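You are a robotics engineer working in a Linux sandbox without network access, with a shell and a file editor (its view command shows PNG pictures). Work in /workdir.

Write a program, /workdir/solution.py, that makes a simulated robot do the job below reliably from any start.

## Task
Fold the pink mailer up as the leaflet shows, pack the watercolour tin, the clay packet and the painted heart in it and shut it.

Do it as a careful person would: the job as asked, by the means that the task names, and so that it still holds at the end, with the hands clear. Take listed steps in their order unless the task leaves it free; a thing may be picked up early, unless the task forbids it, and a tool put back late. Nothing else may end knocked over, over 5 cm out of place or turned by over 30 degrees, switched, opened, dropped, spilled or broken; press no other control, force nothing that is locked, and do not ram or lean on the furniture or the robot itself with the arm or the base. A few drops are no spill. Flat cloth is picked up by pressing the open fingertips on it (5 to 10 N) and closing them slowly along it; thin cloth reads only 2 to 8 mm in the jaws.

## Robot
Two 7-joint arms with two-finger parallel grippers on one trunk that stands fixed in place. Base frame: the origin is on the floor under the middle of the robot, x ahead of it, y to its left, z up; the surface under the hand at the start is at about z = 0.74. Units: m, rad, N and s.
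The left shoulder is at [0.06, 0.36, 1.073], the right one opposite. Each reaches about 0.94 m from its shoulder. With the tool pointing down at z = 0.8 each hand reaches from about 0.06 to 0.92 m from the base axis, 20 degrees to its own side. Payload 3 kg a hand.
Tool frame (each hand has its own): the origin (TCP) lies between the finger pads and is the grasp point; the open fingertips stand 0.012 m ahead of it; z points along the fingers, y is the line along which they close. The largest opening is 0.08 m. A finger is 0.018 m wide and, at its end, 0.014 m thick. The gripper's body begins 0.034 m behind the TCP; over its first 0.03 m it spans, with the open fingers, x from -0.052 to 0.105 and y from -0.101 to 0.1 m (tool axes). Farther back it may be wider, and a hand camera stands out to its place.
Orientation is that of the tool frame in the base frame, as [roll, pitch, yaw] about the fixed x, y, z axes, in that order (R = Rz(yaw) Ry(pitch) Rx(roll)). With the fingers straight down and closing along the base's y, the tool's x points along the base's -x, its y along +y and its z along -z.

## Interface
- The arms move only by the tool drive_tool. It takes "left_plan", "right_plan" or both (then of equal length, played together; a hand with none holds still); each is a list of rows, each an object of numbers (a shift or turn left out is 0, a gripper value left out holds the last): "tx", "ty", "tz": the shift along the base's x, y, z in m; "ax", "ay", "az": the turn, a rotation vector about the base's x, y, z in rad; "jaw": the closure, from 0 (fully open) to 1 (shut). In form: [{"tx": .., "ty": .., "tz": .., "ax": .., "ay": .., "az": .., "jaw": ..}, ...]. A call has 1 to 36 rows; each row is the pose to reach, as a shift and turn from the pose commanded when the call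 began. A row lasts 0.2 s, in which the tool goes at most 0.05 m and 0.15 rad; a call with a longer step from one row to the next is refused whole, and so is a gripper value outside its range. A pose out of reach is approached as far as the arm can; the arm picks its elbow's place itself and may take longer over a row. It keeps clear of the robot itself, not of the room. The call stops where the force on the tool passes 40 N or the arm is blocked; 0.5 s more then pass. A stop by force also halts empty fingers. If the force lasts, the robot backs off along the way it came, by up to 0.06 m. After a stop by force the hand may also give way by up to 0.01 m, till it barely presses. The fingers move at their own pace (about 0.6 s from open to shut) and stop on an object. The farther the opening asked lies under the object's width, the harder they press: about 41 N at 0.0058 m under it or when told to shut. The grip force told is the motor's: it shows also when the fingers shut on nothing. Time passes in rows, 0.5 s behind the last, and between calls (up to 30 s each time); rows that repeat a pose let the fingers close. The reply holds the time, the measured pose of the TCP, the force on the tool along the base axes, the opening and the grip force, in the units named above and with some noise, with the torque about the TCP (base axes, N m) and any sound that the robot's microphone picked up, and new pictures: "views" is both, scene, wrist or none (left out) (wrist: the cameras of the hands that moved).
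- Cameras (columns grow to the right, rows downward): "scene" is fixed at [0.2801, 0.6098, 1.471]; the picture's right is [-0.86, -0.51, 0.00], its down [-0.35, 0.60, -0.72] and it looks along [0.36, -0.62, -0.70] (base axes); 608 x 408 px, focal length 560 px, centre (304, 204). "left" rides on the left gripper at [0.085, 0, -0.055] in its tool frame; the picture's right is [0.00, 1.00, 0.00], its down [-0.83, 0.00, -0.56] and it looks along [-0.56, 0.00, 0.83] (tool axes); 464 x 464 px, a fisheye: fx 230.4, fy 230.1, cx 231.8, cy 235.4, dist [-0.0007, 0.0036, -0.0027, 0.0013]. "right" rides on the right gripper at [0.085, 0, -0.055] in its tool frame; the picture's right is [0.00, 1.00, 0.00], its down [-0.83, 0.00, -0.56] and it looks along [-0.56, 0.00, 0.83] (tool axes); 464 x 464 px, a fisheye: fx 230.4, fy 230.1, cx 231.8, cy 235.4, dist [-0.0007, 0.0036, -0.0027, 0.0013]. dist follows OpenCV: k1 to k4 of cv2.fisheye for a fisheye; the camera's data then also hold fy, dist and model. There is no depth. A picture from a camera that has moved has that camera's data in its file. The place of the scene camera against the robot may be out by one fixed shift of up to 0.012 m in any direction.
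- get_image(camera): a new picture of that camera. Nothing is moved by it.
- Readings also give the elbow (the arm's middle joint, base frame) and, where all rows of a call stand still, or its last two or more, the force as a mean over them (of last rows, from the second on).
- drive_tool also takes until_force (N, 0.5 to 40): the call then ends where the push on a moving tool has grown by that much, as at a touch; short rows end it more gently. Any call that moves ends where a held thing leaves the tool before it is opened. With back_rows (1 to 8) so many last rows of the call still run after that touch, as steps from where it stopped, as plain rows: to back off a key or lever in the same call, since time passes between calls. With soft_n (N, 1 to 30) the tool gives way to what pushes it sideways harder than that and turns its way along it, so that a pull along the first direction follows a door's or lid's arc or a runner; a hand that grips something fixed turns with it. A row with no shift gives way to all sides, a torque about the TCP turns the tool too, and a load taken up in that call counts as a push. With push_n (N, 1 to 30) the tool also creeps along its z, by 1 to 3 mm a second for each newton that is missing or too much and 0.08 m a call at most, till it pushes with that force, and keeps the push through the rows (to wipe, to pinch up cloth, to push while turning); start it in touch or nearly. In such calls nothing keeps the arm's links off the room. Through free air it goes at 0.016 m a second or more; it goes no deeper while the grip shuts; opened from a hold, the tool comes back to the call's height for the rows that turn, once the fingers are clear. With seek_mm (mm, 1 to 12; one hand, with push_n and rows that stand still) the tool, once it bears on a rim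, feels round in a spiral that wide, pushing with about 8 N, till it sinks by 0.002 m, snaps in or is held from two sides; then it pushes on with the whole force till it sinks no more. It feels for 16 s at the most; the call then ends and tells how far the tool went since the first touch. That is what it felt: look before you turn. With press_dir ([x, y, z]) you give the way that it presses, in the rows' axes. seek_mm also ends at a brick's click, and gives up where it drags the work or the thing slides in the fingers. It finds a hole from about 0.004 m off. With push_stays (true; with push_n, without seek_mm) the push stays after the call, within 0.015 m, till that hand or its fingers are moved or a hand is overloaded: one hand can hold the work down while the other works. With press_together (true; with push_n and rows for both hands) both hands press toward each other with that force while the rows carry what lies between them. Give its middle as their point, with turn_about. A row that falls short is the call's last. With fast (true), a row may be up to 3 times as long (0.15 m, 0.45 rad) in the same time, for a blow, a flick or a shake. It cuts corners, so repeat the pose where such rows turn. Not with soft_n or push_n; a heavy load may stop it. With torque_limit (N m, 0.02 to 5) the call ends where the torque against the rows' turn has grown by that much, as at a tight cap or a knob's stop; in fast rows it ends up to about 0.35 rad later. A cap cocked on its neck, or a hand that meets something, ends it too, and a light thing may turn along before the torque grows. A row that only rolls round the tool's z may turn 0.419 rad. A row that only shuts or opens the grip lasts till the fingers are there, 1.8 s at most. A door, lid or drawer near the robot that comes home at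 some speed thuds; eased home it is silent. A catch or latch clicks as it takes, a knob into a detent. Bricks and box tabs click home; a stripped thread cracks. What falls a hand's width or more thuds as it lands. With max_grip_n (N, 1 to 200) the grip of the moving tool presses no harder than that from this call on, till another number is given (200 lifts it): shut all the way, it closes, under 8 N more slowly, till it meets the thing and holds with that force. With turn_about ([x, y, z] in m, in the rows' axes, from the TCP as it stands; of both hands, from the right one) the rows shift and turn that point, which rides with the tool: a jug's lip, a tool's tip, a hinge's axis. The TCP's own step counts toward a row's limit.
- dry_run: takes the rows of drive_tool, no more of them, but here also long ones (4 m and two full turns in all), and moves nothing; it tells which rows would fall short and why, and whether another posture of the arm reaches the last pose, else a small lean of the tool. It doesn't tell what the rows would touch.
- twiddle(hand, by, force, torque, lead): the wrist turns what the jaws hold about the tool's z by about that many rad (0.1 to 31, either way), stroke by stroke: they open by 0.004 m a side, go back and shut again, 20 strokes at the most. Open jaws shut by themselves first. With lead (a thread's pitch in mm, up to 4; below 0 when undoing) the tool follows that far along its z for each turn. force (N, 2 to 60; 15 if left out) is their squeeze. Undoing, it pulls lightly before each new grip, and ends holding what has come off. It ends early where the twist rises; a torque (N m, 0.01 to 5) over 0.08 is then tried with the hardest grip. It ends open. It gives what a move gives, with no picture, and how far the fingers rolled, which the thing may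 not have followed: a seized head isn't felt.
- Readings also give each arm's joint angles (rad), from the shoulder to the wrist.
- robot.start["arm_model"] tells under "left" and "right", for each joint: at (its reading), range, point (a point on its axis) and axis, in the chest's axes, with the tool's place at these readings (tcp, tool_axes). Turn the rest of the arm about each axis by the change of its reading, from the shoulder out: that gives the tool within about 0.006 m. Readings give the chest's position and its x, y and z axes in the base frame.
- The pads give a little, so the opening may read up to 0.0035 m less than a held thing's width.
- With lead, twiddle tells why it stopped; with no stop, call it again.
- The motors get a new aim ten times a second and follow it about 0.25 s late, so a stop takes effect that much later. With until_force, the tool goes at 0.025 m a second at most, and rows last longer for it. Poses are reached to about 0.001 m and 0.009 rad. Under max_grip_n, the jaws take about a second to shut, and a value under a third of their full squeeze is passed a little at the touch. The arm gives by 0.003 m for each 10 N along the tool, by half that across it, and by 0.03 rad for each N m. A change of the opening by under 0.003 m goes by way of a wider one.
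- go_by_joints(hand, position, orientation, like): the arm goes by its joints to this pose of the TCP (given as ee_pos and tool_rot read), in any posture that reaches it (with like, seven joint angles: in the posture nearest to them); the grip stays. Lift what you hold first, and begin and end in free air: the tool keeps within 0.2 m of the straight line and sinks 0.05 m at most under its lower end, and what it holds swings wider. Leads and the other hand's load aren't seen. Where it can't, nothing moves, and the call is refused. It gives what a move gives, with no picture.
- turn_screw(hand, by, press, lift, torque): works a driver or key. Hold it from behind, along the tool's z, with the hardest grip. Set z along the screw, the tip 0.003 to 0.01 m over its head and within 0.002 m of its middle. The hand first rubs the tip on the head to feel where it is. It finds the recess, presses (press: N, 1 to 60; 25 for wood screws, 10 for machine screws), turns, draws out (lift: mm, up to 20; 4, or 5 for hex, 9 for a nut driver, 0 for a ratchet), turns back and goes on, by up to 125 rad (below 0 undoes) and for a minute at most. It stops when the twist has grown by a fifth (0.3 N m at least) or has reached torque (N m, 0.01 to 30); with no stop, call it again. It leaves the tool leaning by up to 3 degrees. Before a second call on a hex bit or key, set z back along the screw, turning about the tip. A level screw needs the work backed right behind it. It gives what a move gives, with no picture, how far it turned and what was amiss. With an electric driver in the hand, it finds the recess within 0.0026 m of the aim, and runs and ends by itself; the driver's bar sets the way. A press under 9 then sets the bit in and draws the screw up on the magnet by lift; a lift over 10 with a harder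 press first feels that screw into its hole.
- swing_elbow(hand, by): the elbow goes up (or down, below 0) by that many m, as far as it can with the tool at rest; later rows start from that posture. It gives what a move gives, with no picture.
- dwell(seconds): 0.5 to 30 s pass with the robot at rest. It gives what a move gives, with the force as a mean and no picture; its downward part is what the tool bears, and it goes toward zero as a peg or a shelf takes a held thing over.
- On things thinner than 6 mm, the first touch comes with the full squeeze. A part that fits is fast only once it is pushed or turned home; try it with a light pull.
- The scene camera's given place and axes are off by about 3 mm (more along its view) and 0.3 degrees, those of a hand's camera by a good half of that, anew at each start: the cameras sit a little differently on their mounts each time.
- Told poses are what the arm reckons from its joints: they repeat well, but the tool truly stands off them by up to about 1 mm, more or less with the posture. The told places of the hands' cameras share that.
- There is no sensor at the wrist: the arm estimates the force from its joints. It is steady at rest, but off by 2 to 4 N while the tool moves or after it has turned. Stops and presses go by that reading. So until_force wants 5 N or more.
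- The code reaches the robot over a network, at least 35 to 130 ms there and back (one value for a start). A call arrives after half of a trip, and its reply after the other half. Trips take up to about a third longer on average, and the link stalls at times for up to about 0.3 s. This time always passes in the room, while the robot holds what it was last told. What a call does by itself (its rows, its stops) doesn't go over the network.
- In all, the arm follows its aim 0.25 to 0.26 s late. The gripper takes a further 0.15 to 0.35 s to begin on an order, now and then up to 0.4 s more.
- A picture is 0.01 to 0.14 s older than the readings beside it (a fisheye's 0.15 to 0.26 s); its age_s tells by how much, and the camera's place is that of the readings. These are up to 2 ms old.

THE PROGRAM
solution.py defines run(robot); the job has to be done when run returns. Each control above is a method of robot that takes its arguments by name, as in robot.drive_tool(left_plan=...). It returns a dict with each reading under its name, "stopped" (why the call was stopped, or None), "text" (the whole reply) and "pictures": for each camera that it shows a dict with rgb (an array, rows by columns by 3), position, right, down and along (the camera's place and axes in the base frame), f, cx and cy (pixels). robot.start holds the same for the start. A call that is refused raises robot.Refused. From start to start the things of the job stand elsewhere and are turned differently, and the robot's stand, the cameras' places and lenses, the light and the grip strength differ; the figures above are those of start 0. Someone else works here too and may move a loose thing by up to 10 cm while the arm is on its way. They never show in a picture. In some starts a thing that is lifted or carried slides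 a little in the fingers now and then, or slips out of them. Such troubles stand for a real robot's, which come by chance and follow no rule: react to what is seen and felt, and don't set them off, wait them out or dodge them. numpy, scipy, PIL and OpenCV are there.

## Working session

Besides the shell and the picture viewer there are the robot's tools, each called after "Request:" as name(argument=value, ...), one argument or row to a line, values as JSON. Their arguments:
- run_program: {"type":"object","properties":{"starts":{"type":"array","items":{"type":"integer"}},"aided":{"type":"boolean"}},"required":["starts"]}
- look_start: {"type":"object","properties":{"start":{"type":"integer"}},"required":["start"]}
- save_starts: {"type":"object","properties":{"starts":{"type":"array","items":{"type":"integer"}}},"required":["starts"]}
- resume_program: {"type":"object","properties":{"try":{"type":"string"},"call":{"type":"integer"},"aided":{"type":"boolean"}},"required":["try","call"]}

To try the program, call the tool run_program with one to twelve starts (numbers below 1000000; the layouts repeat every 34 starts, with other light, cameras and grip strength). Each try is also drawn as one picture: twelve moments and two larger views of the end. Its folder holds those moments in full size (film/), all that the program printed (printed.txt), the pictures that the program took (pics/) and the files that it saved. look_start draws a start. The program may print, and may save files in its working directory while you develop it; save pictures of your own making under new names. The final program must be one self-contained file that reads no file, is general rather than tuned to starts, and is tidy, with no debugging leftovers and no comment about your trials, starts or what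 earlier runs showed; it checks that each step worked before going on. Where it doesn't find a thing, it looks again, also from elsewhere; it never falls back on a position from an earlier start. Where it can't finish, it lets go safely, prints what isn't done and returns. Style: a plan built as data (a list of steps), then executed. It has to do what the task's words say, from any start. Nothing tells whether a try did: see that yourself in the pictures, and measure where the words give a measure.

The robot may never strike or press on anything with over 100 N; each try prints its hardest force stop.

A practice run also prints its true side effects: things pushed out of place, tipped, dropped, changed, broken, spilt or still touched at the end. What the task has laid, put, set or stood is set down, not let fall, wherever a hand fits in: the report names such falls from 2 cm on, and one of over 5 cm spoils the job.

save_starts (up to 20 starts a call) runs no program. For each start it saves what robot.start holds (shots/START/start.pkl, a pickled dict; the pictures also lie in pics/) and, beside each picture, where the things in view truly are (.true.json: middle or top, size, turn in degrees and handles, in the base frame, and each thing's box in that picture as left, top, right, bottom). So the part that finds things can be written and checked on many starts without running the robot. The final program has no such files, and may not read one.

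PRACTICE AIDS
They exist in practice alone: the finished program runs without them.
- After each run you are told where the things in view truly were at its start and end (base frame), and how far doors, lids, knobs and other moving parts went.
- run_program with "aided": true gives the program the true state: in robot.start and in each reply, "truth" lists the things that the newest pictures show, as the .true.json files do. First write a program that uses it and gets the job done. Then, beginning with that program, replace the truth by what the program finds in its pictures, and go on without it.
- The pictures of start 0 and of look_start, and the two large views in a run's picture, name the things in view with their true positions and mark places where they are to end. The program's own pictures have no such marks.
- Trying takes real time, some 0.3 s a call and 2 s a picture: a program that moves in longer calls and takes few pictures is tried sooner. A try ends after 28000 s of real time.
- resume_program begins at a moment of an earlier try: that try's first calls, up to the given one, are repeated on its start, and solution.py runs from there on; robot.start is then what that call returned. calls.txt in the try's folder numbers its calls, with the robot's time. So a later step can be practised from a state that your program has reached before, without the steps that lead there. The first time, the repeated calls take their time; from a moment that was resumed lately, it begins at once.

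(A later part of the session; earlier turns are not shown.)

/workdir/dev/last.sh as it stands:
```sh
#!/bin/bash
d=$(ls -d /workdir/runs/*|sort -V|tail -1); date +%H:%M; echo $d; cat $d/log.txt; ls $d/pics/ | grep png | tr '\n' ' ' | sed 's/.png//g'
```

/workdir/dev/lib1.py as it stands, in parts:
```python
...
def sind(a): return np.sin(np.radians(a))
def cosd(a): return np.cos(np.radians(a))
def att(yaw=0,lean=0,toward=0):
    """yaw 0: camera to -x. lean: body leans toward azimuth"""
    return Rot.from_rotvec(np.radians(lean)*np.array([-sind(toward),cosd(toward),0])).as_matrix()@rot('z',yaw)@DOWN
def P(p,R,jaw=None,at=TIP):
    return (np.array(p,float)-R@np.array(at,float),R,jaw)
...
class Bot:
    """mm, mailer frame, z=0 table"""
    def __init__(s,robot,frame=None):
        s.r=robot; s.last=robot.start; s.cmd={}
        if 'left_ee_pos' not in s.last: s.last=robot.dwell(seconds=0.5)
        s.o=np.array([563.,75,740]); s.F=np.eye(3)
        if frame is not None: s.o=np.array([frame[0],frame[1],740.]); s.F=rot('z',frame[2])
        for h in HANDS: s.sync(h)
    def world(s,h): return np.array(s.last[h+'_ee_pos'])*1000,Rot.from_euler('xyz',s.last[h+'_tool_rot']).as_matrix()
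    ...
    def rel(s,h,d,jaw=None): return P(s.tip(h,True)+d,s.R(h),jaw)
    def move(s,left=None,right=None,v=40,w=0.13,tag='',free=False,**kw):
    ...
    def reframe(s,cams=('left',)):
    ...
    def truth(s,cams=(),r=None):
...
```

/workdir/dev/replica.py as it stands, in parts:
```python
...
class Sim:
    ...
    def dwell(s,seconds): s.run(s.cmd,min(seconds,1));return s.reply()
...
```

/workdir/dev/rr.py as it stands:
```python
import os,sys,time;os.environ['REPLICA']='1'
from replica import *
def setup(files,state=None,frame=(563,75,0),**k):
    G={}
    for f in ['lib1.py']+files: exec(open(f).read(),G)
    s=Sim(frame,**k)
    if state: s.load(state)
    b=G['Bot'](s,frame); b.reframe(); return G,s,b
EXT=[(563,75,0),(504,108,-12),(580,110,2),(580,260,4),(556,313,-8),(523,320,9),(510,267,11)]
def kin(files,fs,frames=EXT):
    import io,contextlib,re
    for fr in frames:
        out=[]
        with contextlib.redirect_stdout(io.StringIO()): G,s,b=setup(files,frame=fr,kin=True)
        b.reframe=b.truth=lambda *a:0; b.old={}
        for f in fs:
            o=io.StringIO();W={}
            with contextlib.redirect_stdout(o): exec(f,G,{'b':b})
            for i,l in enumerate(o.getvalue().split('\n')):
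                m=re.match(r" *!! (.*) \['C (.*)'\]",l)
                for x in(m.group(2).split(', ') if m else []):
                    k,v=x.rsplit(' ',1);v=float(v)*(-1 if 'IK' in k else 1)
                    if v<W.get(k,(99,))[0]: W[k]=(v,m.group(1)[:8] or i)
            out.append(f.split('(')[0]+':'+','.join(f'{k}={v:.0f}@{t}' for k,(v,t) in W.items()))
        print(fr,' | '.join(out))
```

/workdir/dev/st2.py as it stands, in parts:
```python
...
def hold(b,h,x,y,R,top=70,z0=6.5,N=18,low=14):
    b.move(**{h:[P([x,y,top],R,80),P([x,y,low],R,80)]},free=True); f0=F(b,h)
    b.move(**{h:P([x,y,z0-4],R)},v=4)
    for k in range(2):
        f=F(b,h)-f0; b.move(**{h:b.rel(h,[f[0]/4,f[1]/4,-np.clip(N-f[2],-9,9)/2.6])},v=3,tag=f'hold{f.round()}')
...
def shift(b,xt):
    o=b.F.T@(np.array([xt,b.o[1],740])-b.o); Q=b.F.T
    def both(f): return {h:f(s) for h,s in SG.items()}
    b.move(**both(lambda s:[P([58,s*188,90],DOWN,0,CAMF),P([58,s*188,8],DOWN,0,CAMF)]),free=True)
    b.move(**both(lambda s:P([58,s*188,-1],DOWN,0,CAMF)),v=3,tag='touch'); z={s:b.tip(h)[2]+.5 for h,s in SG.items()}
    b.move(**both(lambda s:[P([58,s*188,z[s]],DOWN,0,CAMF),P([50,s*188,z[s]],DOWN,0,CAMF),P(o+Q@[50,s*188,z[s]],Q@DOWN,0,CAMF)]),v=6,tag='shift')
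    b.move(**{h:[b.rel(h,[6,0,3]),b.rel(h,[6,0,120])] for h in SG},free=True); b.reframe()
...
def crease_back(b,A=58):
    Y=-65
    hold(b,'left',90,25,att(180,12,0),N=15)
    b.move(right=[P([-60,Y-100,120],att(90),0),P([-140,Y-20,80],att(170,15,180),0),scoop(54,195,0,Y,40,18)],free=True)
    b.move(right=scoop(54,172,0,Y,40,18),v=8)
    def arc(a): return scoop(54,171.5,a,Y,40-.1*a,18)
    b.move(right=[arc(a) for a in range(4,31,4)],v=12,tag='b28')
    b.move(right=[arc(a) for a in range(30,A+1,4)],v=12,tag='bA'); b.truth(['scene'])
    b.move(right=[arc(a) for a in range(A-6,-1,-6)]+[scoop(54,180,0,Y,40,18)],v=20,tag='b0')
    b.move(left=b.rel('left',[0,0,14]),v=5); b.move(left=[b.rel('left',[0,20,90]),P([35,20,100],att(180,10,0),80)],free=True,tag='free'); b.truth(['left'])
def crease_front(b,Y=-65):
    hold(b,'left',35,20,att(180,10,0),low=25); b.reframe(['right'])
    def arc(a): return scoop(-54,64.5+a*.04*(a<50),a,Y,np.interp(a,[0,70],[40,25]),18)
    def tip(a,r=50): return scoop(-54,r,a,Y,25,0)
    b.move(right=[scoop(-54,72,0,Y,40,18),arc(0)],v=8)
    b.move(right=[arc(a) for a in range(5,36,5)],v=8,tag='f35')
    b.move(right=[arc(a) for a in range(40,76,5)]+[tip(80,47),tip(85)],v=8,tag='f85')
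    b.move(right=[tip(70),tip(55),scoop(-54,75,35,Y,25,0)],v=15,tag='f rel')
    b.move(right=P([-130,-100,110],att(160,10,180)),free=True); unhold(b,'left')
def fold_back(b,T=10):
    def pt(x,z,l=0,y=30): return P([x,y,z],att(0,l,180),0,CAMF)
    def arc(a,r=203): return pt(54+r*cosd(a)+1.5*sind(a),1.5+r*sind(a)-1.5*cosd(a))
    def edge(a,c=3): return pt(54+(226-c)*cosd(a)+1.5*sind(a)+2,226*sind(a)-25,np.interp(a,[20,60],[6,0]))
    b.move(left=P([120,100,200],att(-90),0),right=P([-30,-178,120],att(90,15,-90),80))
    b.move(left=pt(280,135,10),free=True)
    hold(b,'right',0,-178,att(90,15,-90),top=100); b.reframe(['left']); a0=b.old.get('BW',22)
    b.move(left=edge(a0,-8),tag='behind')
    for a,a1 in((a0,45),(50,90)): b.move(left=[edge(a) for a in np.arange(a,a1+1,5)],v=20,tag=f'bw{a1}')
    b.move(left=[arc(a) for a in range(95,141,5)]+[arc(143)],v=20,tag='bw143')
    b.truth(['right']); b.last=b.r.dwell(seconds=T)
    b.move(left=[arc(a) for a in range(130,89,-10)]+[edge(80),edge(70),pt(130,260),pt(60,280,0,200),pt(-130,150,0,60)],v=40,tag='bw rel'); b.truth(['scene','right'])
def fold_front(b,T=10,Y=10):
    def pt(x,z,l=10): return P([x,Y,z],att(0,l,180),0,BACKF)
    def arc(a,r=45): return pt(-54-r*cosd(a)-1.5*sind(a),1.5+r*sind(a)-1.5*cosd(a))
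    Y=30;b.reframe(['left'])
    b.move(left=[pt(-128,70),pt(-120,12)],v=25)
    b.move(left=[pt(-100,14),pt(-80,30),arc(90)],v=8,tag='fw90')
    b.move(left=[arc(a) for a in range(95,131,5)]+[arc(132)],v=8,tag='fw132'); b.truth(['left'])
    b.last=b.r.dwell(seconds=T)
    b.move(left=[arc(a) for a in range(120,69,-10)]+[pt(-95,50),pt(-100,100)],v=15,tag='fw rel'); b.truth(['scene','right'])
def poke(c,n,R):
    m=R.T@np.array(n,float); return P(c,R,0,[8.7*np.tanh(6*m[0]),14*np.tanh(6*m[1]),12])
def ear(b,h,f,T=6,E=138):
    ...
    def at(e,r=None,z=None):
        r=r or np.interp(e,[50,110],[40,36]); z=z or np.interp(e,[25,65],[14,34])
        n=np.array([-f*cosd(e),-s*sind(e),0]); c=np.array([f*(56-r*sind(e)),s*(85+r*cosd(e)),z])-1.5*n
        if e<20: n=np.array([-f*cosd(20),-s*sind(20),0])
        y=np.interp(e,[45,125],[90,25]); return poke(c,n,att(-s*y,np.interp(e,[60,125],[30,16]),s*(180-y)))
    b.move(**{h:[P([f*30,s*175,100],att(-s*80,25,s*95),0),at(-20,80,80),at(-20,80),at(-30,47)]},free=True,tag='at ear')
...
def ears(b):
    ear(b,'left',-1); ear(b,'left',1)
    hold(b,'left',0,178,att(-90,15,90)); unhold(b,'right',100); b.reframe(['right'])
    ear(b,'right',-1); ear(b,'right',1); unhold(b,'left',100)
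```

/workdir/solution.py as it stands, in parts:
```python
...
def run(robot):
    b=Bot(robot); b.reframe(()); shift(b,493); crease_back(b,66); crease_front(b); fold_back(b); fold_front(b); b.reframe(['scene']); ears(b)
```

```bash
/workdir/dev/last.sh | uniq
```

```text
22:36
/workdir/runs/018_start0
     frame [563.  75.] 0.0
touch t=4.5 | l e[-0.3  0.1  1.4] F[-3  0  5] g0.0 | r e[-0.2 -0.6  1.9] F[-3 -2  6] g0.0
shift t=8.2 | l e[-0.  -0.  -0.2] F[ 0 -1  0] g0.0 | r e[ 0.5 -1.  -0.3] F[1 0 1] g0.0
     T [-70   0   0   0   0] 
     frame [493.   74.7] 0.0
hold[-1. -1.  6.] t=18.5 | l e[1.  0.2 5.7] F[-6  1 14] g80.0
hold[-2.  1. 13.] t=19.4 | l e[ 1.5 -0.1  6.4] F[-7  2 16] g80.0
b28 t=29.4 | r e[-1.  -0.3 -0.7] F[-2 -2 -2] g0.0
     T [ 5 -1 24  0 25] BW=24 FW=6
bA t=32.0 | r e[ 0.1 -0.7 -0.1] F[-1 -3 -3] g0.0
     T [32 -1 50  0 65] BW=65 FW=4
     T [32 -1 50  0 65] 
b0 t=35.2 | r e[ 0.5 -1.2 -0.3] F[ 3 -1  0] g0.0
     T [ 6 -1 24  0 27] BW=26 FW=1
free t=38.3 | l e[0. 0. 0.] F[-4 -1  0] g80.0
     T [ 5 -1 24  0 26] 
hold[-2.  2.  6.] t=42.7 | l e[1.3 0.  5.6] F[-6  2 14] g80.0
hold[-2.  2. 14.] t=43.6 | l e[ 1.8 -0.5  7.3] F[-7  3 17] g80.0
     frame [492.   73.6] 0.6
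f35 t=46.9 | r e[-2.4 -0.7 -0.1] F[-5 -3 -3] g0.0
     T [ 2 -1  8  0  9] BW=25 FW=8 LO=2 RO=1
f85 t=49.7 | r e[-1.4  0.3 -0.3] F[-2 -4 -1] g0.0
     T [4 0 4 0 5] FW=70
f rel t=51.4 | r e[ 1.  -0.1 -0.3] F[ 5 -4 -1] g0.0
     T [3 0 0 0 0] BW=23 FW=32
hold[-1.  0.  8.] t=65.9 | r e[0.3 0.  6.7] F[-2 -3 16] g79.6
     T  RO=-0
hold[-3. -0. 16.] t=66.8 | r e[1.  0.1 7.5] F[-3 -3 19] g79.6
     frame [493.1  73.8] 1.1
behind t=68.2 | l e[-0.1  0.1  0.6] F[-1  0  0] g0.0
bw45 t=69.9 | l e[-0.2 -0.5  1.4] F[2 1 2] g0.0
     T  BW=40 LO=0 LID=4
bw90 t=72.6 | l e[-0.4 -0.6  0. ] F[1 0 0] g0.0
     T  BW=82 LID=10 TK=3
bw143 t=76.2 | l e[ 0.1 -0.1 -0.2] F[0 0 1] g0.0
     T  BW=135
bw rel t=92.3 | l e[-0.5 -0.4 -0.3] F[-1  1  0] g0.0
     T  BW=78 RBE=-1 LID=1 TK=2
     frame [493.  74.] 1.1
fw90 t=98.0 | l e[-0.4 -0.3 -0.3] F[-4 -1  0] g0.0
     T [ 5  0  8 -1  2] FW=82 RO=-2 RT=2 RI=2 LBE=-1
fw132 t=100.5 | l e[-0.4  0.1  1.1] F[-5  1  4] g0.0
     T [29 -7  0 -8  0] FW=86 RO=-0 RT=-0 RI=0
     T [29 -7  0 -8  0] 
fw rel t=114.5 | l e[ 0.6  0.3 -0.9] F[-1  0  0] g0.0
     T [30 -7  0 -8  0] BW=77 FW=49
     T [30 -7  0 -8  0] 
     frame [522.6  67.6] -7.5
at ear t=119.3 | l e[0. 0. 0.] F[-4  3  1] g0.0
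e30 t=121.4 | l e[-0.3 -0.4  0.3] F[-5 -1 -1] g0.0
     T  FW=52 LFE=36
e70 t=123.6 | l e[ 0.5 -0.3 -0.1] F[-4 -1  0] g0.0
     T [-1 -1  6  0  3] FW=51 RO=2 LFE=71
e138 t=126.6 | l e[ 0.7 -0.9 -0.3] F[-2 -1  0] g0.0
     T  FW=49 RO=-0 LFE=35
e rel t=136.7 | l e[ 0.6 -0.6  0. ] F[-2  0  0] g0.0
     T  LFE=27
at ear t=139.7 | l e[0. 0. 0.] F[-4 -2  0] g0.0
e30 t=141.6 | l e[0.7 1.7 0.5] F[-2  2  1] g0.0
     T [-1 -1  2  0  1] BW=88 LBE=23 LW=1
     T [-1 -1  2  0  1] 
e70 t=144.4 | l e[ 0.3 -0.5  0.7] F[-3 -1  0] g0.0
     T [-1 -1  8  0  4] BW=79 LO=-1 RO=2 LFE=29 LBE=66
e138 t=147.5 | l e[ 0.5 -0.6  0.8] F[-3  0  0] g0.0
     T [-1 -1  4  0  3] BW=63 LBE=131
     T [-1 -1  4  0  3] 
e rel t=157.6 | l e[ 0.1 -1.1  0. ] F[-4 -1  0] g0.0
     T  RO=-0 LBE=76
hold[-2.  0.  6.] t=161.5 | l e[ 1.1 -0.9  6.4] F[-7 -3 15] g79.4
hold[-3. -2. 15.] t=162.4 | l e[ 1.9 -0.3  7.5] F[-6 -2 18] g79.4
     frame [521.7  67.3] -7.5
at ear t=168.2 | r e[0. 0. 0.] F[ 0 -8  0] g0.0
     T  FW=42
e30 t=171.0 | r e[-0.8  2.9 -0.4] F[ 1 -3  0] g0.0
     T [1 2 0 0 0] FW=52 RFE=34
     T [1 2 0 0 0] 
e70 t=173.1 | r e[0.1 2.1 0. ] F[ 0 -4 -2] g0.0
     T [2 2 6 0 3] LO=2 RFE=70
e138 t=176.1 | r e[-0.1  2.3 -0.7] F[ 1 -3 -1] g0.0
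     T [2 3 6 0 3] FW=40 RFE=124
     T [2 3 6 0 3] 
e rel t=187.0 | r e[ 0.5  2.9 -0.1] F[ 1 -1 -2] g0.0
     T [1 2 0 0 0] LO=-0 RFE=73
     T [1 2 0 0 0] 
at ear t=189.3 | r e[0. 0. 0.] F[ 0 -2 -1] g0.0
     T [1 2 2 0 1] LO=1
e30 t=191.4 | r e[-1.   0.3  0.2] F[ 5 -2 -2] g0.0
     T [0 2 0 0 0] BW=78 RBE=29
     T [0 2 0 0 0] 
e70 t=193.5 | r e[-0.4  0.7  0.3] F[ 3 -3 -2] g0.0
     T [0 2 6 0 3] BW=74 LO=3 RFE=81 RBE=66
e138 t=196.6 | r e[-0.9  0.1  0.4] F[-2 -3 -1] g0.0
     T [1 2 0 0 0] BW=58 LO=0 RFE=73 RBE=123
     T [1 2 0 0 0] 
e rel t=206.7 | r e[-0.6 -0.1  0.4] F[ 0  0 -3] g0.0
     T [1 2 0 0 0] RFE=68 RBE=72
     T [1 2 0 0 0] 
000_left 000_right 000_scene 006_left 018_scene 023_left 029_right 046_left 053_right 058_scene 059_right 060_left 065_left 069_scene 070_right 071_scene 075_left 078_left 082_left 086_left 089_left 093_left 101_right 105_right 108_right 112_right 115_right 119_right 123_right 
```

```bash
cd /workdir/dev; sed -n '14,20p' ../runs/018_start0/calls.txt | tr '\n' ';'; python - <<'E'
s=open('st2.py').read()
s=s.replace("35,20,100],att(180,10,0)","18,20,100],att(180,15,0)").replace("35,20,att(180,10,0),low=25","18,20,att(180,15,0),low=30,N=22").replace("[tip(80,47),tip(85)]","[tip(80,47),tip(92)]")
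a=s.index("    b.move(left=P([120,100,200]");e=s.index("b.reframe(['left']); a0=")
s=s[:a]+"    b.move(left=[P([120,60,200],att(-45),0),pt(280,135,10)],free=True)\n    "+s[e:]
s=s.replace(",pt(60,280,0,200),pt(-130,150,0,60)",",pt(60,270,0,220)")
a=s.index("def fold_front");e=s.index("def poke")
s=s[:a]+'''def fold_front(b,T=10,Y=-55,A=145):
    def pt(x,z): return P([x,Y,z],att(-90,20,90),0,[8.7,13,12])
    def arc(a,r=50): return pt(-54-r*cosd(a)-1.5*sind(a),1.5+r*sind(a)-1.5*cosd(a))
    b.move(right=P([-20,-178,100],att(90,15,-90),80),left=P([-20,40,120],att(-120,15,70),0))
    hold(b,'right',0,-178,att(90,15,-90),N=24); b.reframe(['right'])
    b.move(left=[pt(-120,80),pt(-118,22)],v=25)
    b.move(left=[pt(-104,24),pt(-88,36),pt(-72,45),arc(90)],v=8,tag='fw90')
    b.move(left=[arc(a) for a in range(95,126,5)],v=8,tag='fw125')
    b.move(left=[arc(a) for a in range(130,A+1,5)],v=8,tag='fwA'); b.truth(['left'])
    b.last=b.r.dwell(seconds=T)
    b.move(left=[arc(a) for a in range(A-10,69,-10)]+[pt(-95,50),pt(-100,110)],v=15,tag='fw rel'); b.truth(['scene','right'])
'''+s[e:]
s=s.replace("np.interp(e,[50,110],[40,36]); z=z or np.interp(e,[25,65],[14,34])","np.interp(e,[30,80,138],[40,29,41]); z=z or np.interp(e,[10,50,138],[18,37,30])")
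open('st2.py','w').write(s)
from rr import *
FR=[(496,75,0),(496,200,0),(496,320,0),(568,107,0),(568,275,0)]
kin(['st2.py'],['crease_back(b)','crease_front(b)','fold_front(b)','fold_back(b)','ears(b)'],FR)
E
cat lib1.py st2.py - > ../solution.py <<'E'
def run(robot):
    b=Bot(robot); b.reframe(()); shift(b,493); crease_back(b,66); crease_front(b); fold_front(b); fold_back(b); b.reframe(['scene']); ears(b)
E
```

```text
14 32.2 s get_image;15 35.2 s drive_tool;16 36.5 s drive_tool;17 38.3 s drive_tool;18 38.5 s get_image;19 39.8 s drive_tool;20 41.7 s drive_tool;(496, 75, 0) crease_back:LOW=-10@2 | crease_front:LOW=-10@0,ARM=11@f85 | fold_front:ARM=-7@fw rel | fold_back:ARM=0@0 | ears:lim6 right=0@e rel,IK right=-194@at ear
(496, 200, 0) crease_back:LOW=-10@2,ARM=23@bA | crease_front:LOW=-10@0,ARM=11@f85 | fold_front: | fold_back: | ears:
(496, 320, 0) crease_back:LOW=-10@2,ARM=2@bA | crease_front:LOW=-10@0,ARM=5@13 | fold_front: | fold_back: | ears:
(568, 107, 0) crease_back:LOW=-10@2 | crease_front:LOW=-10@0,ARM=11@f85 | fold_front:ARM=11@fw rel | fold_back:ARM=21@0,lim4 left=3@behind | ears:
(568, 275, 0) crease_back:LOW=-10@2,ARM=11@bA | crease_front:LOW=-10@0,ARM=10@13 | fold_front: | fold_back: | ears:
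```

Request:
run_program(
  starts=[0],
  aided=true,
)

```text
start 0: the program ran to its end; ended at 207 s after 102 calls; force stops 1, the hardest at 40 N; side effects: none; picture: runs/019_start0/film.png
truly, at the start (base frame, m): pink mailer middle [0.563, 0.075, 0.741], turned -90.0 degrees; watercolour tin middle [0.635, -0.308, 0.754], turned -91.0 degrees; pink mailer inside top [0.567, 0.075, 0.743], turned -90.0 degrees; clay packet middle [0.55, -0.301, 0.754], turned -100.0 degrees; painted heart middle [0.465, -0.294, 0.754], turned -85.0 degrees; pink mailer back wall middle [0.649, 0.075, 0.741], turned to -0.0 degrees (shut 90.0, open 0.0); pink mailer left outer wall middle [0.563, 0.195, 0.741], turned to -0.0 degrees (shut 90.0, open 0.0); pink mailer left back ear middle [0.647, 0.184, 0.741], turned to 0.0 degrees (shut 90.0, open 0.0); pink mailer left wall top middle [0.563, 0.23, 0.741], turned to 0.0 degrees (shut 90.0, open 0.0); pink mailer front wall middle [0.478, 0.075, 0.741], turned to 0.0 degrees (shut 90.0, open 0.0); pink mailer left front ear middle [0.479, 0.184, 0.741], turned to -0.0 degrees (shut 90.0, open 0.0); gift board middle [0.55, -0.301, 0.743], turned -95.0 degrees; pink mailer lid middle [0.732, 0.075, 0.741], turned to -0.0 degrees (shut 90.0, open 0.0); pink mailer left lid wing middle [0.733, 0.175, 0.741], turned to 0.0 degrees (shut 90.0, open 0.0); pink mailer left inner wall middle [0.563, 0.264, 0.741], turned to 0.0 degrees (shut 90.0, open 0.0); pink mailer right back ear middle [0.647, -0.034, 0.741], turned to 0.0 degrees (shut 90.0, open 0.0)
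truly, at the end (base frame, m): pink mailer middle [0.499, 0.052, 0.741], turned -89.0 degrees; pink mailer inside top [0.503, 0.052, 0.743], turned -89.0 degrees; painted heart middle [0.465, -0.294, 0.754], turned -85.0 degrees; pink mailer right wall top middle [0.5, -0.103, 0.742], turned to -0.2 degrees (shut 90.0, open 0.0); pink mailer right inner wall middle [0.501, -0.137, 0.742], turned to 0.1 degrees (shut 90.0, open 0.0); pink mailer right back ear middle [0.544, -0.038, 0.778], turned to 76.6 degrees (shut 90.0, open 0.0); pink mailer right outer wall middle [0.5, -0.068, 0.742], turned to 0.1 degrees (shut 90.0, open 0.0); pink mailer right front ear middle [0.459, -0.037, 0.777], turned to 81.2 degrees (shut 90.0, open 0.0); pink mailer right lid wing middle [0.597, -0.047, 0.849], turned to 1.3 degrees (shut 90.0, open 0.0); pink mailer left inner wall middle [0.497, 0.241, 0.741], turned to 0.1 degrees (shut 90.0, open 0.0); pink mailer left wall top middle [0.498, 0.207, 0.742], turned to -0.1 degrees (shut 90.0, open 0.0); pink mailer left front ear middle [0.455, 0.147, 0.777], turned to 64.2 degrees (shut 90.0, open 0.0); pink mailer left lid wing middle [0.596, 0.153, 0.848], turned to 0.2 degrees (shut 90.0, open 0.0); pink mailer left outer wall middle [0.498, 0.172, 0.742], turned to 0.0 degrees (shut 90.0, open 0.0); pink mailer left back ear middle [0.564, 0.161, 0.769], turned to -0.0 degrees (shut 90.0, open 0.0); pink mailer back wall middle [0.565, 0.052, 0.771], turned to 67.3 degrees (shut 90.0, open 0.0)
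truly, parts that move: pink mailer back wall turns from 90 (shut) to 0 (open) degrees: -0 at the start, -0 to 135.3 on the way, 67.3 at the end; pink mailer left outer wall turns from 90 (shut) to 0 (open) degrees: -0 at the start, -0 to 2.6 on the way, 0 at the end; pink mailer left back ear turns from 90 (shut) to 0 (open) degrees: 0 at the start, -1.3 to 0.2 on the way, -0 at the end; pink mailer left wall top turns from 90 (shut) to 0 (open) degrees: 0 at the start, -0.2 to 1 on the way, -0.1 at the end; pink mailer front wall turns from 90 (shut) to 0 (open) degrees: 0 at the start, 0 to 140.3 on the way, 71.8 at the end; pink mailer left front ear turns from 90 (shut) to 0 (open) degrees: -0 at the start, -7.9 to 87.3 on the way, 64.2 at the end; pink mailer lid turns from 90 (shut) to 0 (open) degrees: -0 at the start, -0 to 10.3 on the way, 1.3 at the end; pink mailer left lid wing turns from 90 (shut) to 0 (open) degrees: 0 at the start, 0 to 0.2 on the way, 0.2 at the end
```

```bash
/workdir/dev/last.sh | uniq | sed -n '19,$p' | grep -v '^hold\|^at ear\|\] $\|^000'
```

```text
     T  BW=24
     frame [491.8  74. ] 0.6
f35 t=47.0 | r e[-2.4 -0.5 -1. ] F[-3 -4 -4] g0.0
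     T  FW=30
f85 t=50.0 | r e[-2.4  0.1 -0.6] F[-3 -3 -3] g0.0
     T  FW=88
f rel t=51.8 | r e[-0.7  0.2 -0.6] F[ 2 -3 -1] g0.0
     T  FW=42
     frame [491.   74.4] 0.6
fw90 t=68.8 | l e[-0.3  0.2  0.8] F[-7  0 -2] g0.0
     T [ 1  0  4 -1  0] FW=89 RO=-3 RT=1 RI=2
fw125 t=70.8 | l e[-1.   0.2  0.5] F[-8  0  0] g0.0
     T [ 3  0  2 -1  0] FW=123 RO=-2
fwA t=72.3 | l e[-1.3  0.   2.8] F[-11   2   6] g0.0
     T [ 3  1  0 -1  0] FW=138 RO=-0 RT=-0 RI=1 LFE=-3 RFE=-3
fw rel t=86.6 | l e[0.3 0.6 1. ] F[-4 -1  0] g0.0
     T [ 3  0  0 -1  0] FW=83 LFE=-1 RFE=-1
     frame [494.   74.5] 0.0
behind t=91.8 | l e[ 0.4  0.3 -0.2] F[-1  0  1] g0.0
bw45 t=93.5 | l e[ 0.2 -0.3 -0.5] F[1 1 1] g0.0
     T  BW=41 LID=4
bw90 t=96.1 | l e[-0.   0.1 -0.7] F[ 0  0 -1] g0.0
     T  BW=82 LID=10 TK=3
bw143 t=99.0 | l e[ 0.2  0.4 -0.6] F[0 0 0] g0.0
     T  BW=135
bw rel t=114.7 | l e[ 1.  -1.  -0.5] F[-1  1  0] g0.0
     T  BW=78 LBE=-1 RBE=-1 LID=1 TK=2
     frame [492.8  74.5] 0.6
e30 t=122.1 | l e[ 0.4 -0.1  0.5] F[-5  1  0] g0.0
     T [ 0 -1  4 -1  2] FW=85 RO=1 LFE=28
e70 t=124.2 | l e[-0.4  0.1  0.2] F[-4  1  0] g0.0
     T [ 0 -1  4 -1  2] FW=83 LFE=69
   !! e138 ['stopped in row 13 (right hand): the force on the tool passed its limit at 40 N (the readings are from after the stop); the commanded pose is now the measured one']
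e138 t=127.4 | l e[0. 0. 0.] F[-1 -2  1] g0.0
     T [  5 -23   0   0   0] FW=86 RO=0 LFE=87
     T [  6 -23   0  -1   0] LFE=85
e rel t=137.5 | l e[0.  1.3 0.1] F[-3  0  0] g0.0
     T [  6 -23   0  -1   0] LFE=64
e30 t=142.0 | l e[ 0.2 -0.4 -0.1] F[-3 -1  0] g0.0
e70 t=144.0 | l e[ 0.  -0.1  0.3] F[-3 -1  0] g0.0
     T [  6 -23   0  -1   0] BW=76
e138 t=147.3 | l e[ 0.5 -0.2  0.5] F[-2  0  1] g0.0
e rel t=157.3 | l e[-0.  -0.4  0.6] F[-3 -1  0] g0.0
     frame [499.3  51.7] 0.6
     T  FW=81
e30 t=169.2 | r e[0.3 0.3 0.6] F[ 0 -1 -5] g0.0
     T [1 0 4 0 2] LO=2 RFE=29
e70 t=171.3 | r e[ 0.5 -0.3 -0.1] F[ 0 -3 -2] g0.0
     T [2 0 4 0 3] FW=83 RFE=67
e138 t=174.6 | r e[0.1 0.1 0.6] F[ 0 -1  1] g0.0
     T [2 0 0 0 0] FW=75 LO=-0 RFE=139
e rel t=184.7 | r e[ 0.1 -0.5  0.3] F[ 1  1 -3] g0.0
     T  RFE=81
e30 t=188.9 | r e[-0.1  0.   0.7] F[ 5 -3 -2] g0.0
     T [ 0  0  4 -1  3] BW=83 LO=3 RBE=26
e70 t=191.0 | r e[-0.5 -0.1  0.8] F[ 3 -3 -2] g0.0
     T [ 0  0  8 -1  4] BW=74 RBE=65 RW=1
e138 t=194.1 | r e[-0.4 -0.2  1. ] F[-1 -3 -1] g0.0
     T  BW=68 FW=72 LO=0 LBE=-0 RBE=131
e rel t=204.2 | r e[-0.6  0.4  1.2] F[ 1  0 -2] g0.0
     T  RBE=77
```

```bash
cd /workdir/dev; grep -n " 11[4-9]\.[0-9] s" ../runs/019_start0/calls.txt | tr '\n' ';'; sed -i 's/np.interp(e,\[10,50,138\],\[18,37,30\])/np.interp(e,[10,50,110,138],[18,32,38,35])/' st2.py
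cat > st3.py <<'E'
def both(f): return {h:f(s) for h,s in SG.items()}
def side_edge(s,a,c,d=0,l=0,dz=0):
    r=131-c; return P([0,s*(88.2+r*cosd(a)+1.5*sind(a)),1.5+r*sind(a)-1.5*cosd(a)+dz],att(-90*s,l,90*s),0,[-8.7,0,12-d])
def crease_sides(b,c=2.5,A=60):
    b.move(**both(lambda s:[side_edge(s,0,-5,dz=70),side_edge(s,0,-5,dz=8)]),free=True); b.reframe(['left'])
    b.move(**both(lambda s:side_edge(s,0,-3,dz=-1)),v=3,tag='touch'); z={s:b.tip(h)[2]+.1 for h,s in SG.items()}
    for k in(-1,0,1,c): b.move(**both(lambda s:side_edge(s,0,k,dz=z[s])),v=2,tag=f'c{k}')
    for a0,a1 in((3,15),(18,30),(33,45),(48,A)): b.move(**both(lambda s:[side_edge(s,a,c,dz=z[s]) for a in range(a0,a1+1,3)]),v=8,tag=f's{a1}')
    b.move(**{h:[b.rel(h,[0,s*15,12]),b.rel(h,[0,s*75,0])] for h,s in SG.items()},v=25,tag='rel'); b.truth(['scene'])
E
cat lib1.py st2.py st3.py - > ../solution.py <<'E'
def run(robot):
    b=Bot(robot); b.reframe(['scene']); ears(b); crease_sides(b)
E
```

```text
54:54 114.7 s drive_tool;55:55 114.8 s get_image;56:56 115.0 s get_image;57:57 115.2 s get_image;
```

Request:
resume_program(
  try="019_start0",
  call=54,
  aided=true,
)

```text
start 0: the program ran to its end; ended at 224 s after 59 calls; force stops 2, the hardest at 40 N; side effects: none; picture: runs/020_start0/film.png
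truly, at the start (base frame, m): pink mailer middle [0.563, 0.075, 0.741], turned -90.0 degrees; watercolour tin middle [0.635, -0.308, 0.754], turned -91.0 degrees; pink mailer inside top [0.567, 0.075, 0.743], turned -90.0 degrees; clay packet middle [0.55, -0.301, 0.754], turned -100.0 degrees; painted heart middle [0.465, -0.294, 0.754], turned -85.0 degrees; pink mailer back wall middle [0.649, 0.075, 0.741], turned to -0.0 degrees (shut 90.0, open 0.0); pink mailer left outer wall middle [0.563, 0.195, 0.741], turned to -0.0 degrees (shut 90.0, open 0.0); pink mailer left back ear middle [0.647, 0.184, 0.741], turned to 0.0 degrees (shut 90.0, open 0.0); pink mailer left wall top middle [0.563, 0.23, 0.741], turned to 0.0 degrees (shut 90.0, open 0.0); pink mailer front wall middle [0.478, 0.075, 0.741], turned to 0.0 degrees (shut 90.0, open 0.0); pink mailer left front ear middle [0.479, 0.184, 0.741], turned to -0.0 degrees (shut 90.0, open 0.0); gift board middle [0.55, -0.301, 0.743], turned -95.0 degrees; pink mailer lid middle [0.732, 0.075, 0.741], turned to -0.0 degrees (shut 90.0, open 0.0); pink mailer left lid wing middle [0.733, 0.175, 0.741], turned to 0.0 degrees (shut 90.0, open 0.0); pink mailer left inner wall middle [0.563, 0.264, 0.741], turned to 0.0 degrees (shut 90.0, open 0.0); pink mailer right back ear middle [0.647, -0.034, 0.741], turned to 0.0 degrees (shut 90.0, open 0.0)
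truly, at the end (base frame, m): pink mailer middle [0.522, 0.084, 0.741], turned -90.0 degrees; watercolour tin middle [0.635, -0.308, 0.754], turned -91.0 degrees; clay packet middle [0.55, -0.301, 0.754], turned -100.0 degrees; painted heart middle [0.465, -0.294, 0.754], turned -85.0 degrees; pink mailer left inner wall middle [0.522, 0.273, 0.742], turned to -0.0 degrees (shut 90.0, open 0.0); pink mailer right inner wall middle [0.523, -0.105, 0.742], turned to 0.1 degrees (shut 90.0, open 0.0); pink mailer left wall top middle [0.522, 0.239, 0.742], turned to 0.0 degrees (shut 90.0, open 0.0); pink mailer right wall top middle [0.523, -0.071, 0.742], turned to -0.1 degrees (shut 90.0, open 0.0); pink mailer right lid wing middle [0.612, -0.016, 0.852], turned to 0.0 degrees (shut 90.0, open 0.0); pink mailer left front ear middle [0.483, 0.184, 0.774], turned to 51.2 degrees (shut 90.0, open 0.0); pink mailer left outer wall middle [0.522, 0.204, 0.742], turned to 0.0 degrees (shut 90.0, open 0.0); pink mailer left back ear middle [0.586, 0.193, 0.77], turned to -1.1 degrees (shut 90.0, open 0.0); pink mailer right outer wall middle [0.522, -0.036, 0.742], turned to 0.0 degrees (shut 90.0, open 0.0); pink mailer right front ear middle [0.485, -0.014, 0.774], turned to 56.3 degrees (shut 90.0, open 0.0); pink mailer right back ear middle [0.586, -0.025, 0.77], turned to -1.1 degrees (shut 90.0, open 0.0); gift board middle [0.55, -0.301, 0.743], turned -95.0 degrees
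truly, parts that move: pink mailer back wall turns from 90 (shut) to 0 (open) degrees: -0 at the start, -0 to 81.9 on the way, 72 at the end; pink mailer left outer wall turns from 90 (shut) to 0 (open) degrees: -0 at the start, -1.5 to 2.4 on the way, 0 at the end; pink mailer left back ear turns from 90 (shut) to 0 (open) degrees: 0 at the start, -1.3 to 0.2 on the way, -1.1 at the end; pink mailer left wall top turns from 90 (shut) to 0 (open) degrees: 0 at the start, -0.2 to 0.3 on the way, 0 at the end; pink mailer front wall turns from 90 (shut) to 0 (open) degrees: 0 at the start, 0 to 140.3 on the way, 84.6 at the end; pink mailer left front ear turns from 90 (shut) to 0 (open) degrees: -0 at the start, -7.9 to 69.6 on the way, 51.2 at the end; pink mailer lid turns from 90 (shut) to 0 (open) degrees: -0 at the start, -0 to 10.3 on the way, 1.3 at the end; pink mailer left lid wing turns from 90 (shut) to 0 (open) degrees: 0 at the start, 0 to 0.2 on the way, 0.2 at the end
```

```bash
cd /workdir/dev; cat > l.sh <<'E'
#!/bin/bash
/workdir/dev/last.sh 2>/dev/null | uniq | grep -v '^hold\|^at ear\|\] $'
E
chmod +x l.sh; ./l.sh
```

```text
22:54
/workdir/runs/020_start0
     T [-70   0   0   0   0] BW=78 FW=83 RBE=-1 LID=1
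     frame [492.8  74.5] 0.6
e30 t=121.8 | l e[-0.2 -0.2 -0.7] F[-5  0 -1] g0.0
     T [ 0  0  2 -1  1] FW=85 RO=1 LFE=28 LBE=-1
e70 t=123.8 | l e[ 0.2  0.4 -0.2] F[-4  1  0] g0.0
     T [ 0  0  2 -1  2] FW=84 LFE=70
   !! e138 ['stopped in row 9 (right hand): the force on the tool passed its limit at 40 N (the readings are from after the stop); the commanded pose is now the measured one']
e138 t=126.2 | l e[0. 0. 0.] F[-2  0  0] g0.0
     T [ 10 -15   2  -3   1] FW=85 LO=-2 LFE=68
e rel t=136.7 | l e[-1.   0.9  0.5] F[-3  0  0] g0.0
     T [  9 -17   0  -2   0] LO=0 RO=-0 LFE=51
e30 t=141.0 | l e[-0.5 -0.  -0.3] F[-3  0  0] g0.0
e70 t=143.1 | l e[-0.1 -0.1 -0.6] F[-3  0  1] g0.0
e138 t=146.2 | l e[-0.3 -0.9 -0.1] F[-2  0  1] g0.0
     T [  9 -17   0  -2   0] BW=76
e rel t=156.4 | l e[-0.6  0.2 -0.4] F[-4 -1 -1] g0.0
     frame [502.7  58.3] -1.1
     T  FW=83
e30 t=168.3 | r e[-0.4 -0.3  0.6] F[-1 -3 -2] g0.0
     T [2 0 2 1 2] FW=85 LO=2 RFE=24
e70 t=170.4 | r e[-0.1  0.3  0.9] F[ 0 -4 -1] g0.0
     T [ 9 -1  6  2  3] FW=81 RFE=63
   !! e138 ['stopped in row 9 (left hand): the force on the tool passed its limit at 40 N (the readings are from after the stop); the commanded pose is now the measured one']
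e138 t=172.8 | r e[0. 0. 0.] F[ 2 -2 -1] g0.0
     T [22 12  2  4  1] FW=86 RFE=66
     T [22 12  0  4  0] LO=0 RFE=61
e rel t=183.1 | r e[-2.1 -1.1  0.4] F[ 2  0 -3] g0.0
     T [24 22  0  4  0] RFE=56
     T [24 21  0  4  0] BW=72
e30 t=187.2 | r e[ 0.2 -0.1  0.3] F[ 3 -2 -2] g0.0
e70 t=189.3 | r e[-0.4 -0.4 -0.1] F[ 1 -1 -2] g0.0
     T [24 22  0  4  0] FW=84
e138 t=192.4 | r e[-0.  -0.5  0.4] F[-3 -3 -2] g0.0
     T [18 23  0  2  0] FW=85 RFE=94
e rel t=202.7 | r e[-0.6  0.2  0.5] F[ 1 -1 -4] g0.0
     T [18 23  0  2  0] RFE=56
     frame [520.7  80.7] 0.6
touch t=211.1 | l e[ 0.5 -1.   4.3] F[-6 -1 11] g0.0 | r e[0.4 0.7 2.1] F[ 0 -3  2] g0.0
c-1 t=212.3 | l e[-0.1 -0.4  0.1] F[-3  1  1] g0.0 | r e[0.5 0.2 0.6] F[ 2 -2 -1] g0.0
c0 t=213.2 | l e[ 0.3 -0.5 -0. ] F[-2  1  1] g0.0 | r e[-0.1  0.2  0.6] F[ 3 -2  0] g0.0
c1 t=214.1 | l e[-0.  -0.7 -0. ] F[-3  0  1] g0.0 | r e[ 0.9 -0.4  1. ] F[ 2 -3  0] g0.0
c2.5 t=214.9 | l e[ 0.6 -0.1 -0. ] F[-3  0  1] g0.0 | r e[0.8 0.1 1. ] F[ 2 -3  1] g0.0
s15 t=216.8 | l e[0.3 0.4 0.6] F[-2  1 -1] g0.0 | r e[0.5 0.3 0.6] F[ 2 -2 -1] g0.0
s30 t=218.5 | l e[-0.  -0.2  0.1] F[-3  1 -1] g0.0 | r e[ 0.3 -0.   0.2] F[ 1 -2 -1] g0.0
s45 t=220.2 | l e[ 0.2 -0.1  0.2] F[-3  1  0] g0.0 | r e[0.7 0.4 0.2] F[ 1 -3 -2] g0.0
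s60 t=221.8 | l e[-0.2 -0.3  0.9] F[-3  1  0] g0.0 | r e[0.9 0.1 0.5] F[ 1 -3 -3] g0.0
rel t=223.3 | l e[-0.5 -0.   0.4] F[-3  0  0] g0.0 | r e[ 0.4 -0.5  0.4] F[ 1  0 -2] g0.0
071_scene 075_left 078_left 082_left 086_left 089_left 093_left 101_right 104_right 108_right 112_right 115_right 119_right 123_right 127_left 140_scene 
```

```bash
cd /workdir/dev; sed -i 's/np.interp(e,\[10,50,110,138\],\[18,32,38,35\])/np.interp(e,[10,55,95,138],[24,42,42,35])/; s/np.interp(e,\[60,125\],\[30,16\])/np.interp(e,[45,100],[30,16])/' st2.py
sed -i 's/^                for h in HANDS: s.sync(h)$/                for h in HANDS: s.sync(h)\n                if "until_force" not in kw: s.truth(["scene","left","right"]); raise SystemExit/' lib1.py
cat lib1.py st2.py st3.py - > ../solution.py <<'E'
def run(robot):
    b=Bot(robot); b.reframe(['scene']); ears(b); crease_sides(b)
E
```

```text
(no output)
```

Request:
resume_program(
  try="019_start0",
  call=54,
  aided=true,
)

```text
start 0: the program ran to its end; ended at 128 s after 9 calls; force stops 1, the hardest at 40 N; side effects: gift box left front ear is still touched; gift box right inner is still touched; picture: runs/021_start0/film.png
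truly, at the start (base frame, m): pink mailer middle [0.563, 0.075, 0.741], turned -90.0 degrees; watercolour tin middle [0.635, -0.308, 0.754], turned -91.0 degrees; pink mailer inside top [0.567, 0.075, 0.743], turned -90.0 degrees; clay packet middle [0.55, -0.301, 0.754], turned -100.0 degrees; painted heart middle [0.465, -0.294, 0.754], turned -85.0 degrees; pink mailer back wall middle [0.649, 0.075, 0.741], turned to -0.0 degrees (shut 90.0, open 0.0); pink mailer left outer wall middle [0.563, 0.195, 0.741], turned to -0.0 degrees (shut 90.0, open 0.0); pink mailer left back ear middle [0.647, 0.184, 0.741], turned to 0.0 degrees (shut 90.0, open 0.0); pink mailer left wall top middle [0.563, 0.23, 0.741], turned to 0.0 degrees (shut 90.0, open 0.0); pink mailer front wall middle [0.478, 0.075, 0.741], turned to 0.0 degrees (shut 90.0, open 0.0); pink mailer left front ear middle [0.479, 0.184, 0.741], turned to -0.0 degrees (shut 90.0, open 0.0); gift board middle [0.55, -0.301, 0.743], turned -95.0 degrees; pink mailer lid middle [0.732, 0.075, 0.741], turned to -0.0 degrees (shut 90.0, open 0.0); pink mailer left lid wing middle [0.733, 0.175, 0.741], turned to 0.0 degrees (shut 90.0, open 0.0); pink mailer left inner wall middle [0.563, 0.264, 0.741], turned to 0.0 degrees (shut 90.0, open 0.0); pink mailer right back ear middle [0.647, -0.034, 0.741], turned to 0.0 degrees (shut 90.0, open 0.0)
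truly, at the end (base frame, m): pink mailer middle [0.499, 0.047, 0.742], turned -88.0 degrees; watercolour tin middle [0.635, -0.308, 0.754], turned -91.0 degrees; pink mailer inside top [0.503, 0.047, 0.743], turned -88.0 degrees; clay packet middle [0.55, -0.301, 0.754], turned -100.0 degrees; painted heart middle [0.465, -0.294, 0.754], turned -85.0 degrees; pink mailer right wall top middle [0.503, -0.108, 0.742], turned to -0.2 degrees (shut 90.0, open 0.0); pink mailer left front ear middle [0.462, 0.137, 0.774], turned to 74.2 degrees (shut 90.0, open 0.0); pink mailer right inner wall middle [0.504, -0.142, 0.742], turned to 0.2 degrees (shut 90.0, open 0.0); pink mailer right outer wall middle [0.502, -0.073, 0.742], turned to 0.0 degrees (shut 90.0, open 0.0); pink mailer left outer wall middle [0.495, 0.167, 0.742], turned to 0.0 degrees (shut 90.0, open 0.0); pink mailer left wall top middle [0.494, 0.202, 0.742], turned to 0.1 degrees (shut 90.0, open 0.0); pink mailer right front ear middle [0.445, -0.064, 0.771], turned to -0.9 degrees (shut 90.0, open 0.0); pink mailer left back ear middle [0.558, 0.157, 0.77], turned to -1.3 degrees (shut 90.0, open 0.0); pink mailer right back ear middle [0.564, -0.06, 0.77], turned to -1.1 degrees (shut 90.0, open 0.0); pink mailer left inner wall middle [0.493, 0.236, 0.742], turned to 0.1 degrees (shut 90.0, open 0.0); pink mailer left lid wing middle [0.58, 0.149, 0.853], turned to 0.2 degrees (shut 90.0, open 0.0)
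truly, parts that move: pink mailer back wall turns from 90 (shut) to 0 (open) degrees: -0 at the start, -0 to 77.7 on the way, 77.7 at the end; pink mailer left outer wall turns from 90 (shut) to 0 (open) degrees: -0 at the start, -0 to -0 on the way, 0 at the end; pink mailer left back ear turns from 90 (shut) to 0 (open) degrees: 0 at the start, -1.3 to 0 on the way, -1.3 at the end; pink mailer left wall top turns from 90 (shut) to 0 (open) degrees: 0 at the start, 0 to 0.1 on the way, 0.1 at the end; pink mailer front wall turns from 90 (shut) to 0 (open) degrees: 0 at the start, 0 to 87.7 on the way, 85.2 at the end; pink mailer left front ear turns from 90 (shut) to 0 (open) degrees: -0 at the start, -0.9 to 78.5 on the way, 74.2 at the end; pink mailer lid turns from 90 (shut) to 0 (open) degrees: -0 at the start, -0 to 1.3 on the way, 1.3 at the end; pink mailer left lid wing turns from 90 (shut) to 0 (open) degrees: 0 at the start, 0 to 0.2 on the way, 0.2 at the end
```

```bash
/workdir/dev/l.sh
```

```text
22:55
/workdir/runs/021_start0
     T [-70   0   0   0   0] BW=78 FW=83 RBE=-1 LID=1 TK=2
     frame [492.8  74.5] 0.6
     T  LBE=-1
e30 t=121.8 | l e[-0.6  0.  -0.4] F[-5  1  0] g0.0
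     T [ 0  0  2 -1  2] FW=88 RO=2 LFE=27
e70 t=124.1 | l e[-0.7 -0.3  0.2] F[-4  0  0] g0.0
     T [ 0 -1  6 -1  3] FW=86 LFE=68
   !! e138 ['stopped in row 12 (right hand): the force on the tool passed its limit at 40 N (the readings are from after the stop); the commanded pose is now the measured one']
     T [  6 -28   0   1   0] RO=0 LFE=74
072_scene 076_left 079_scene 080_left 081_right 
```

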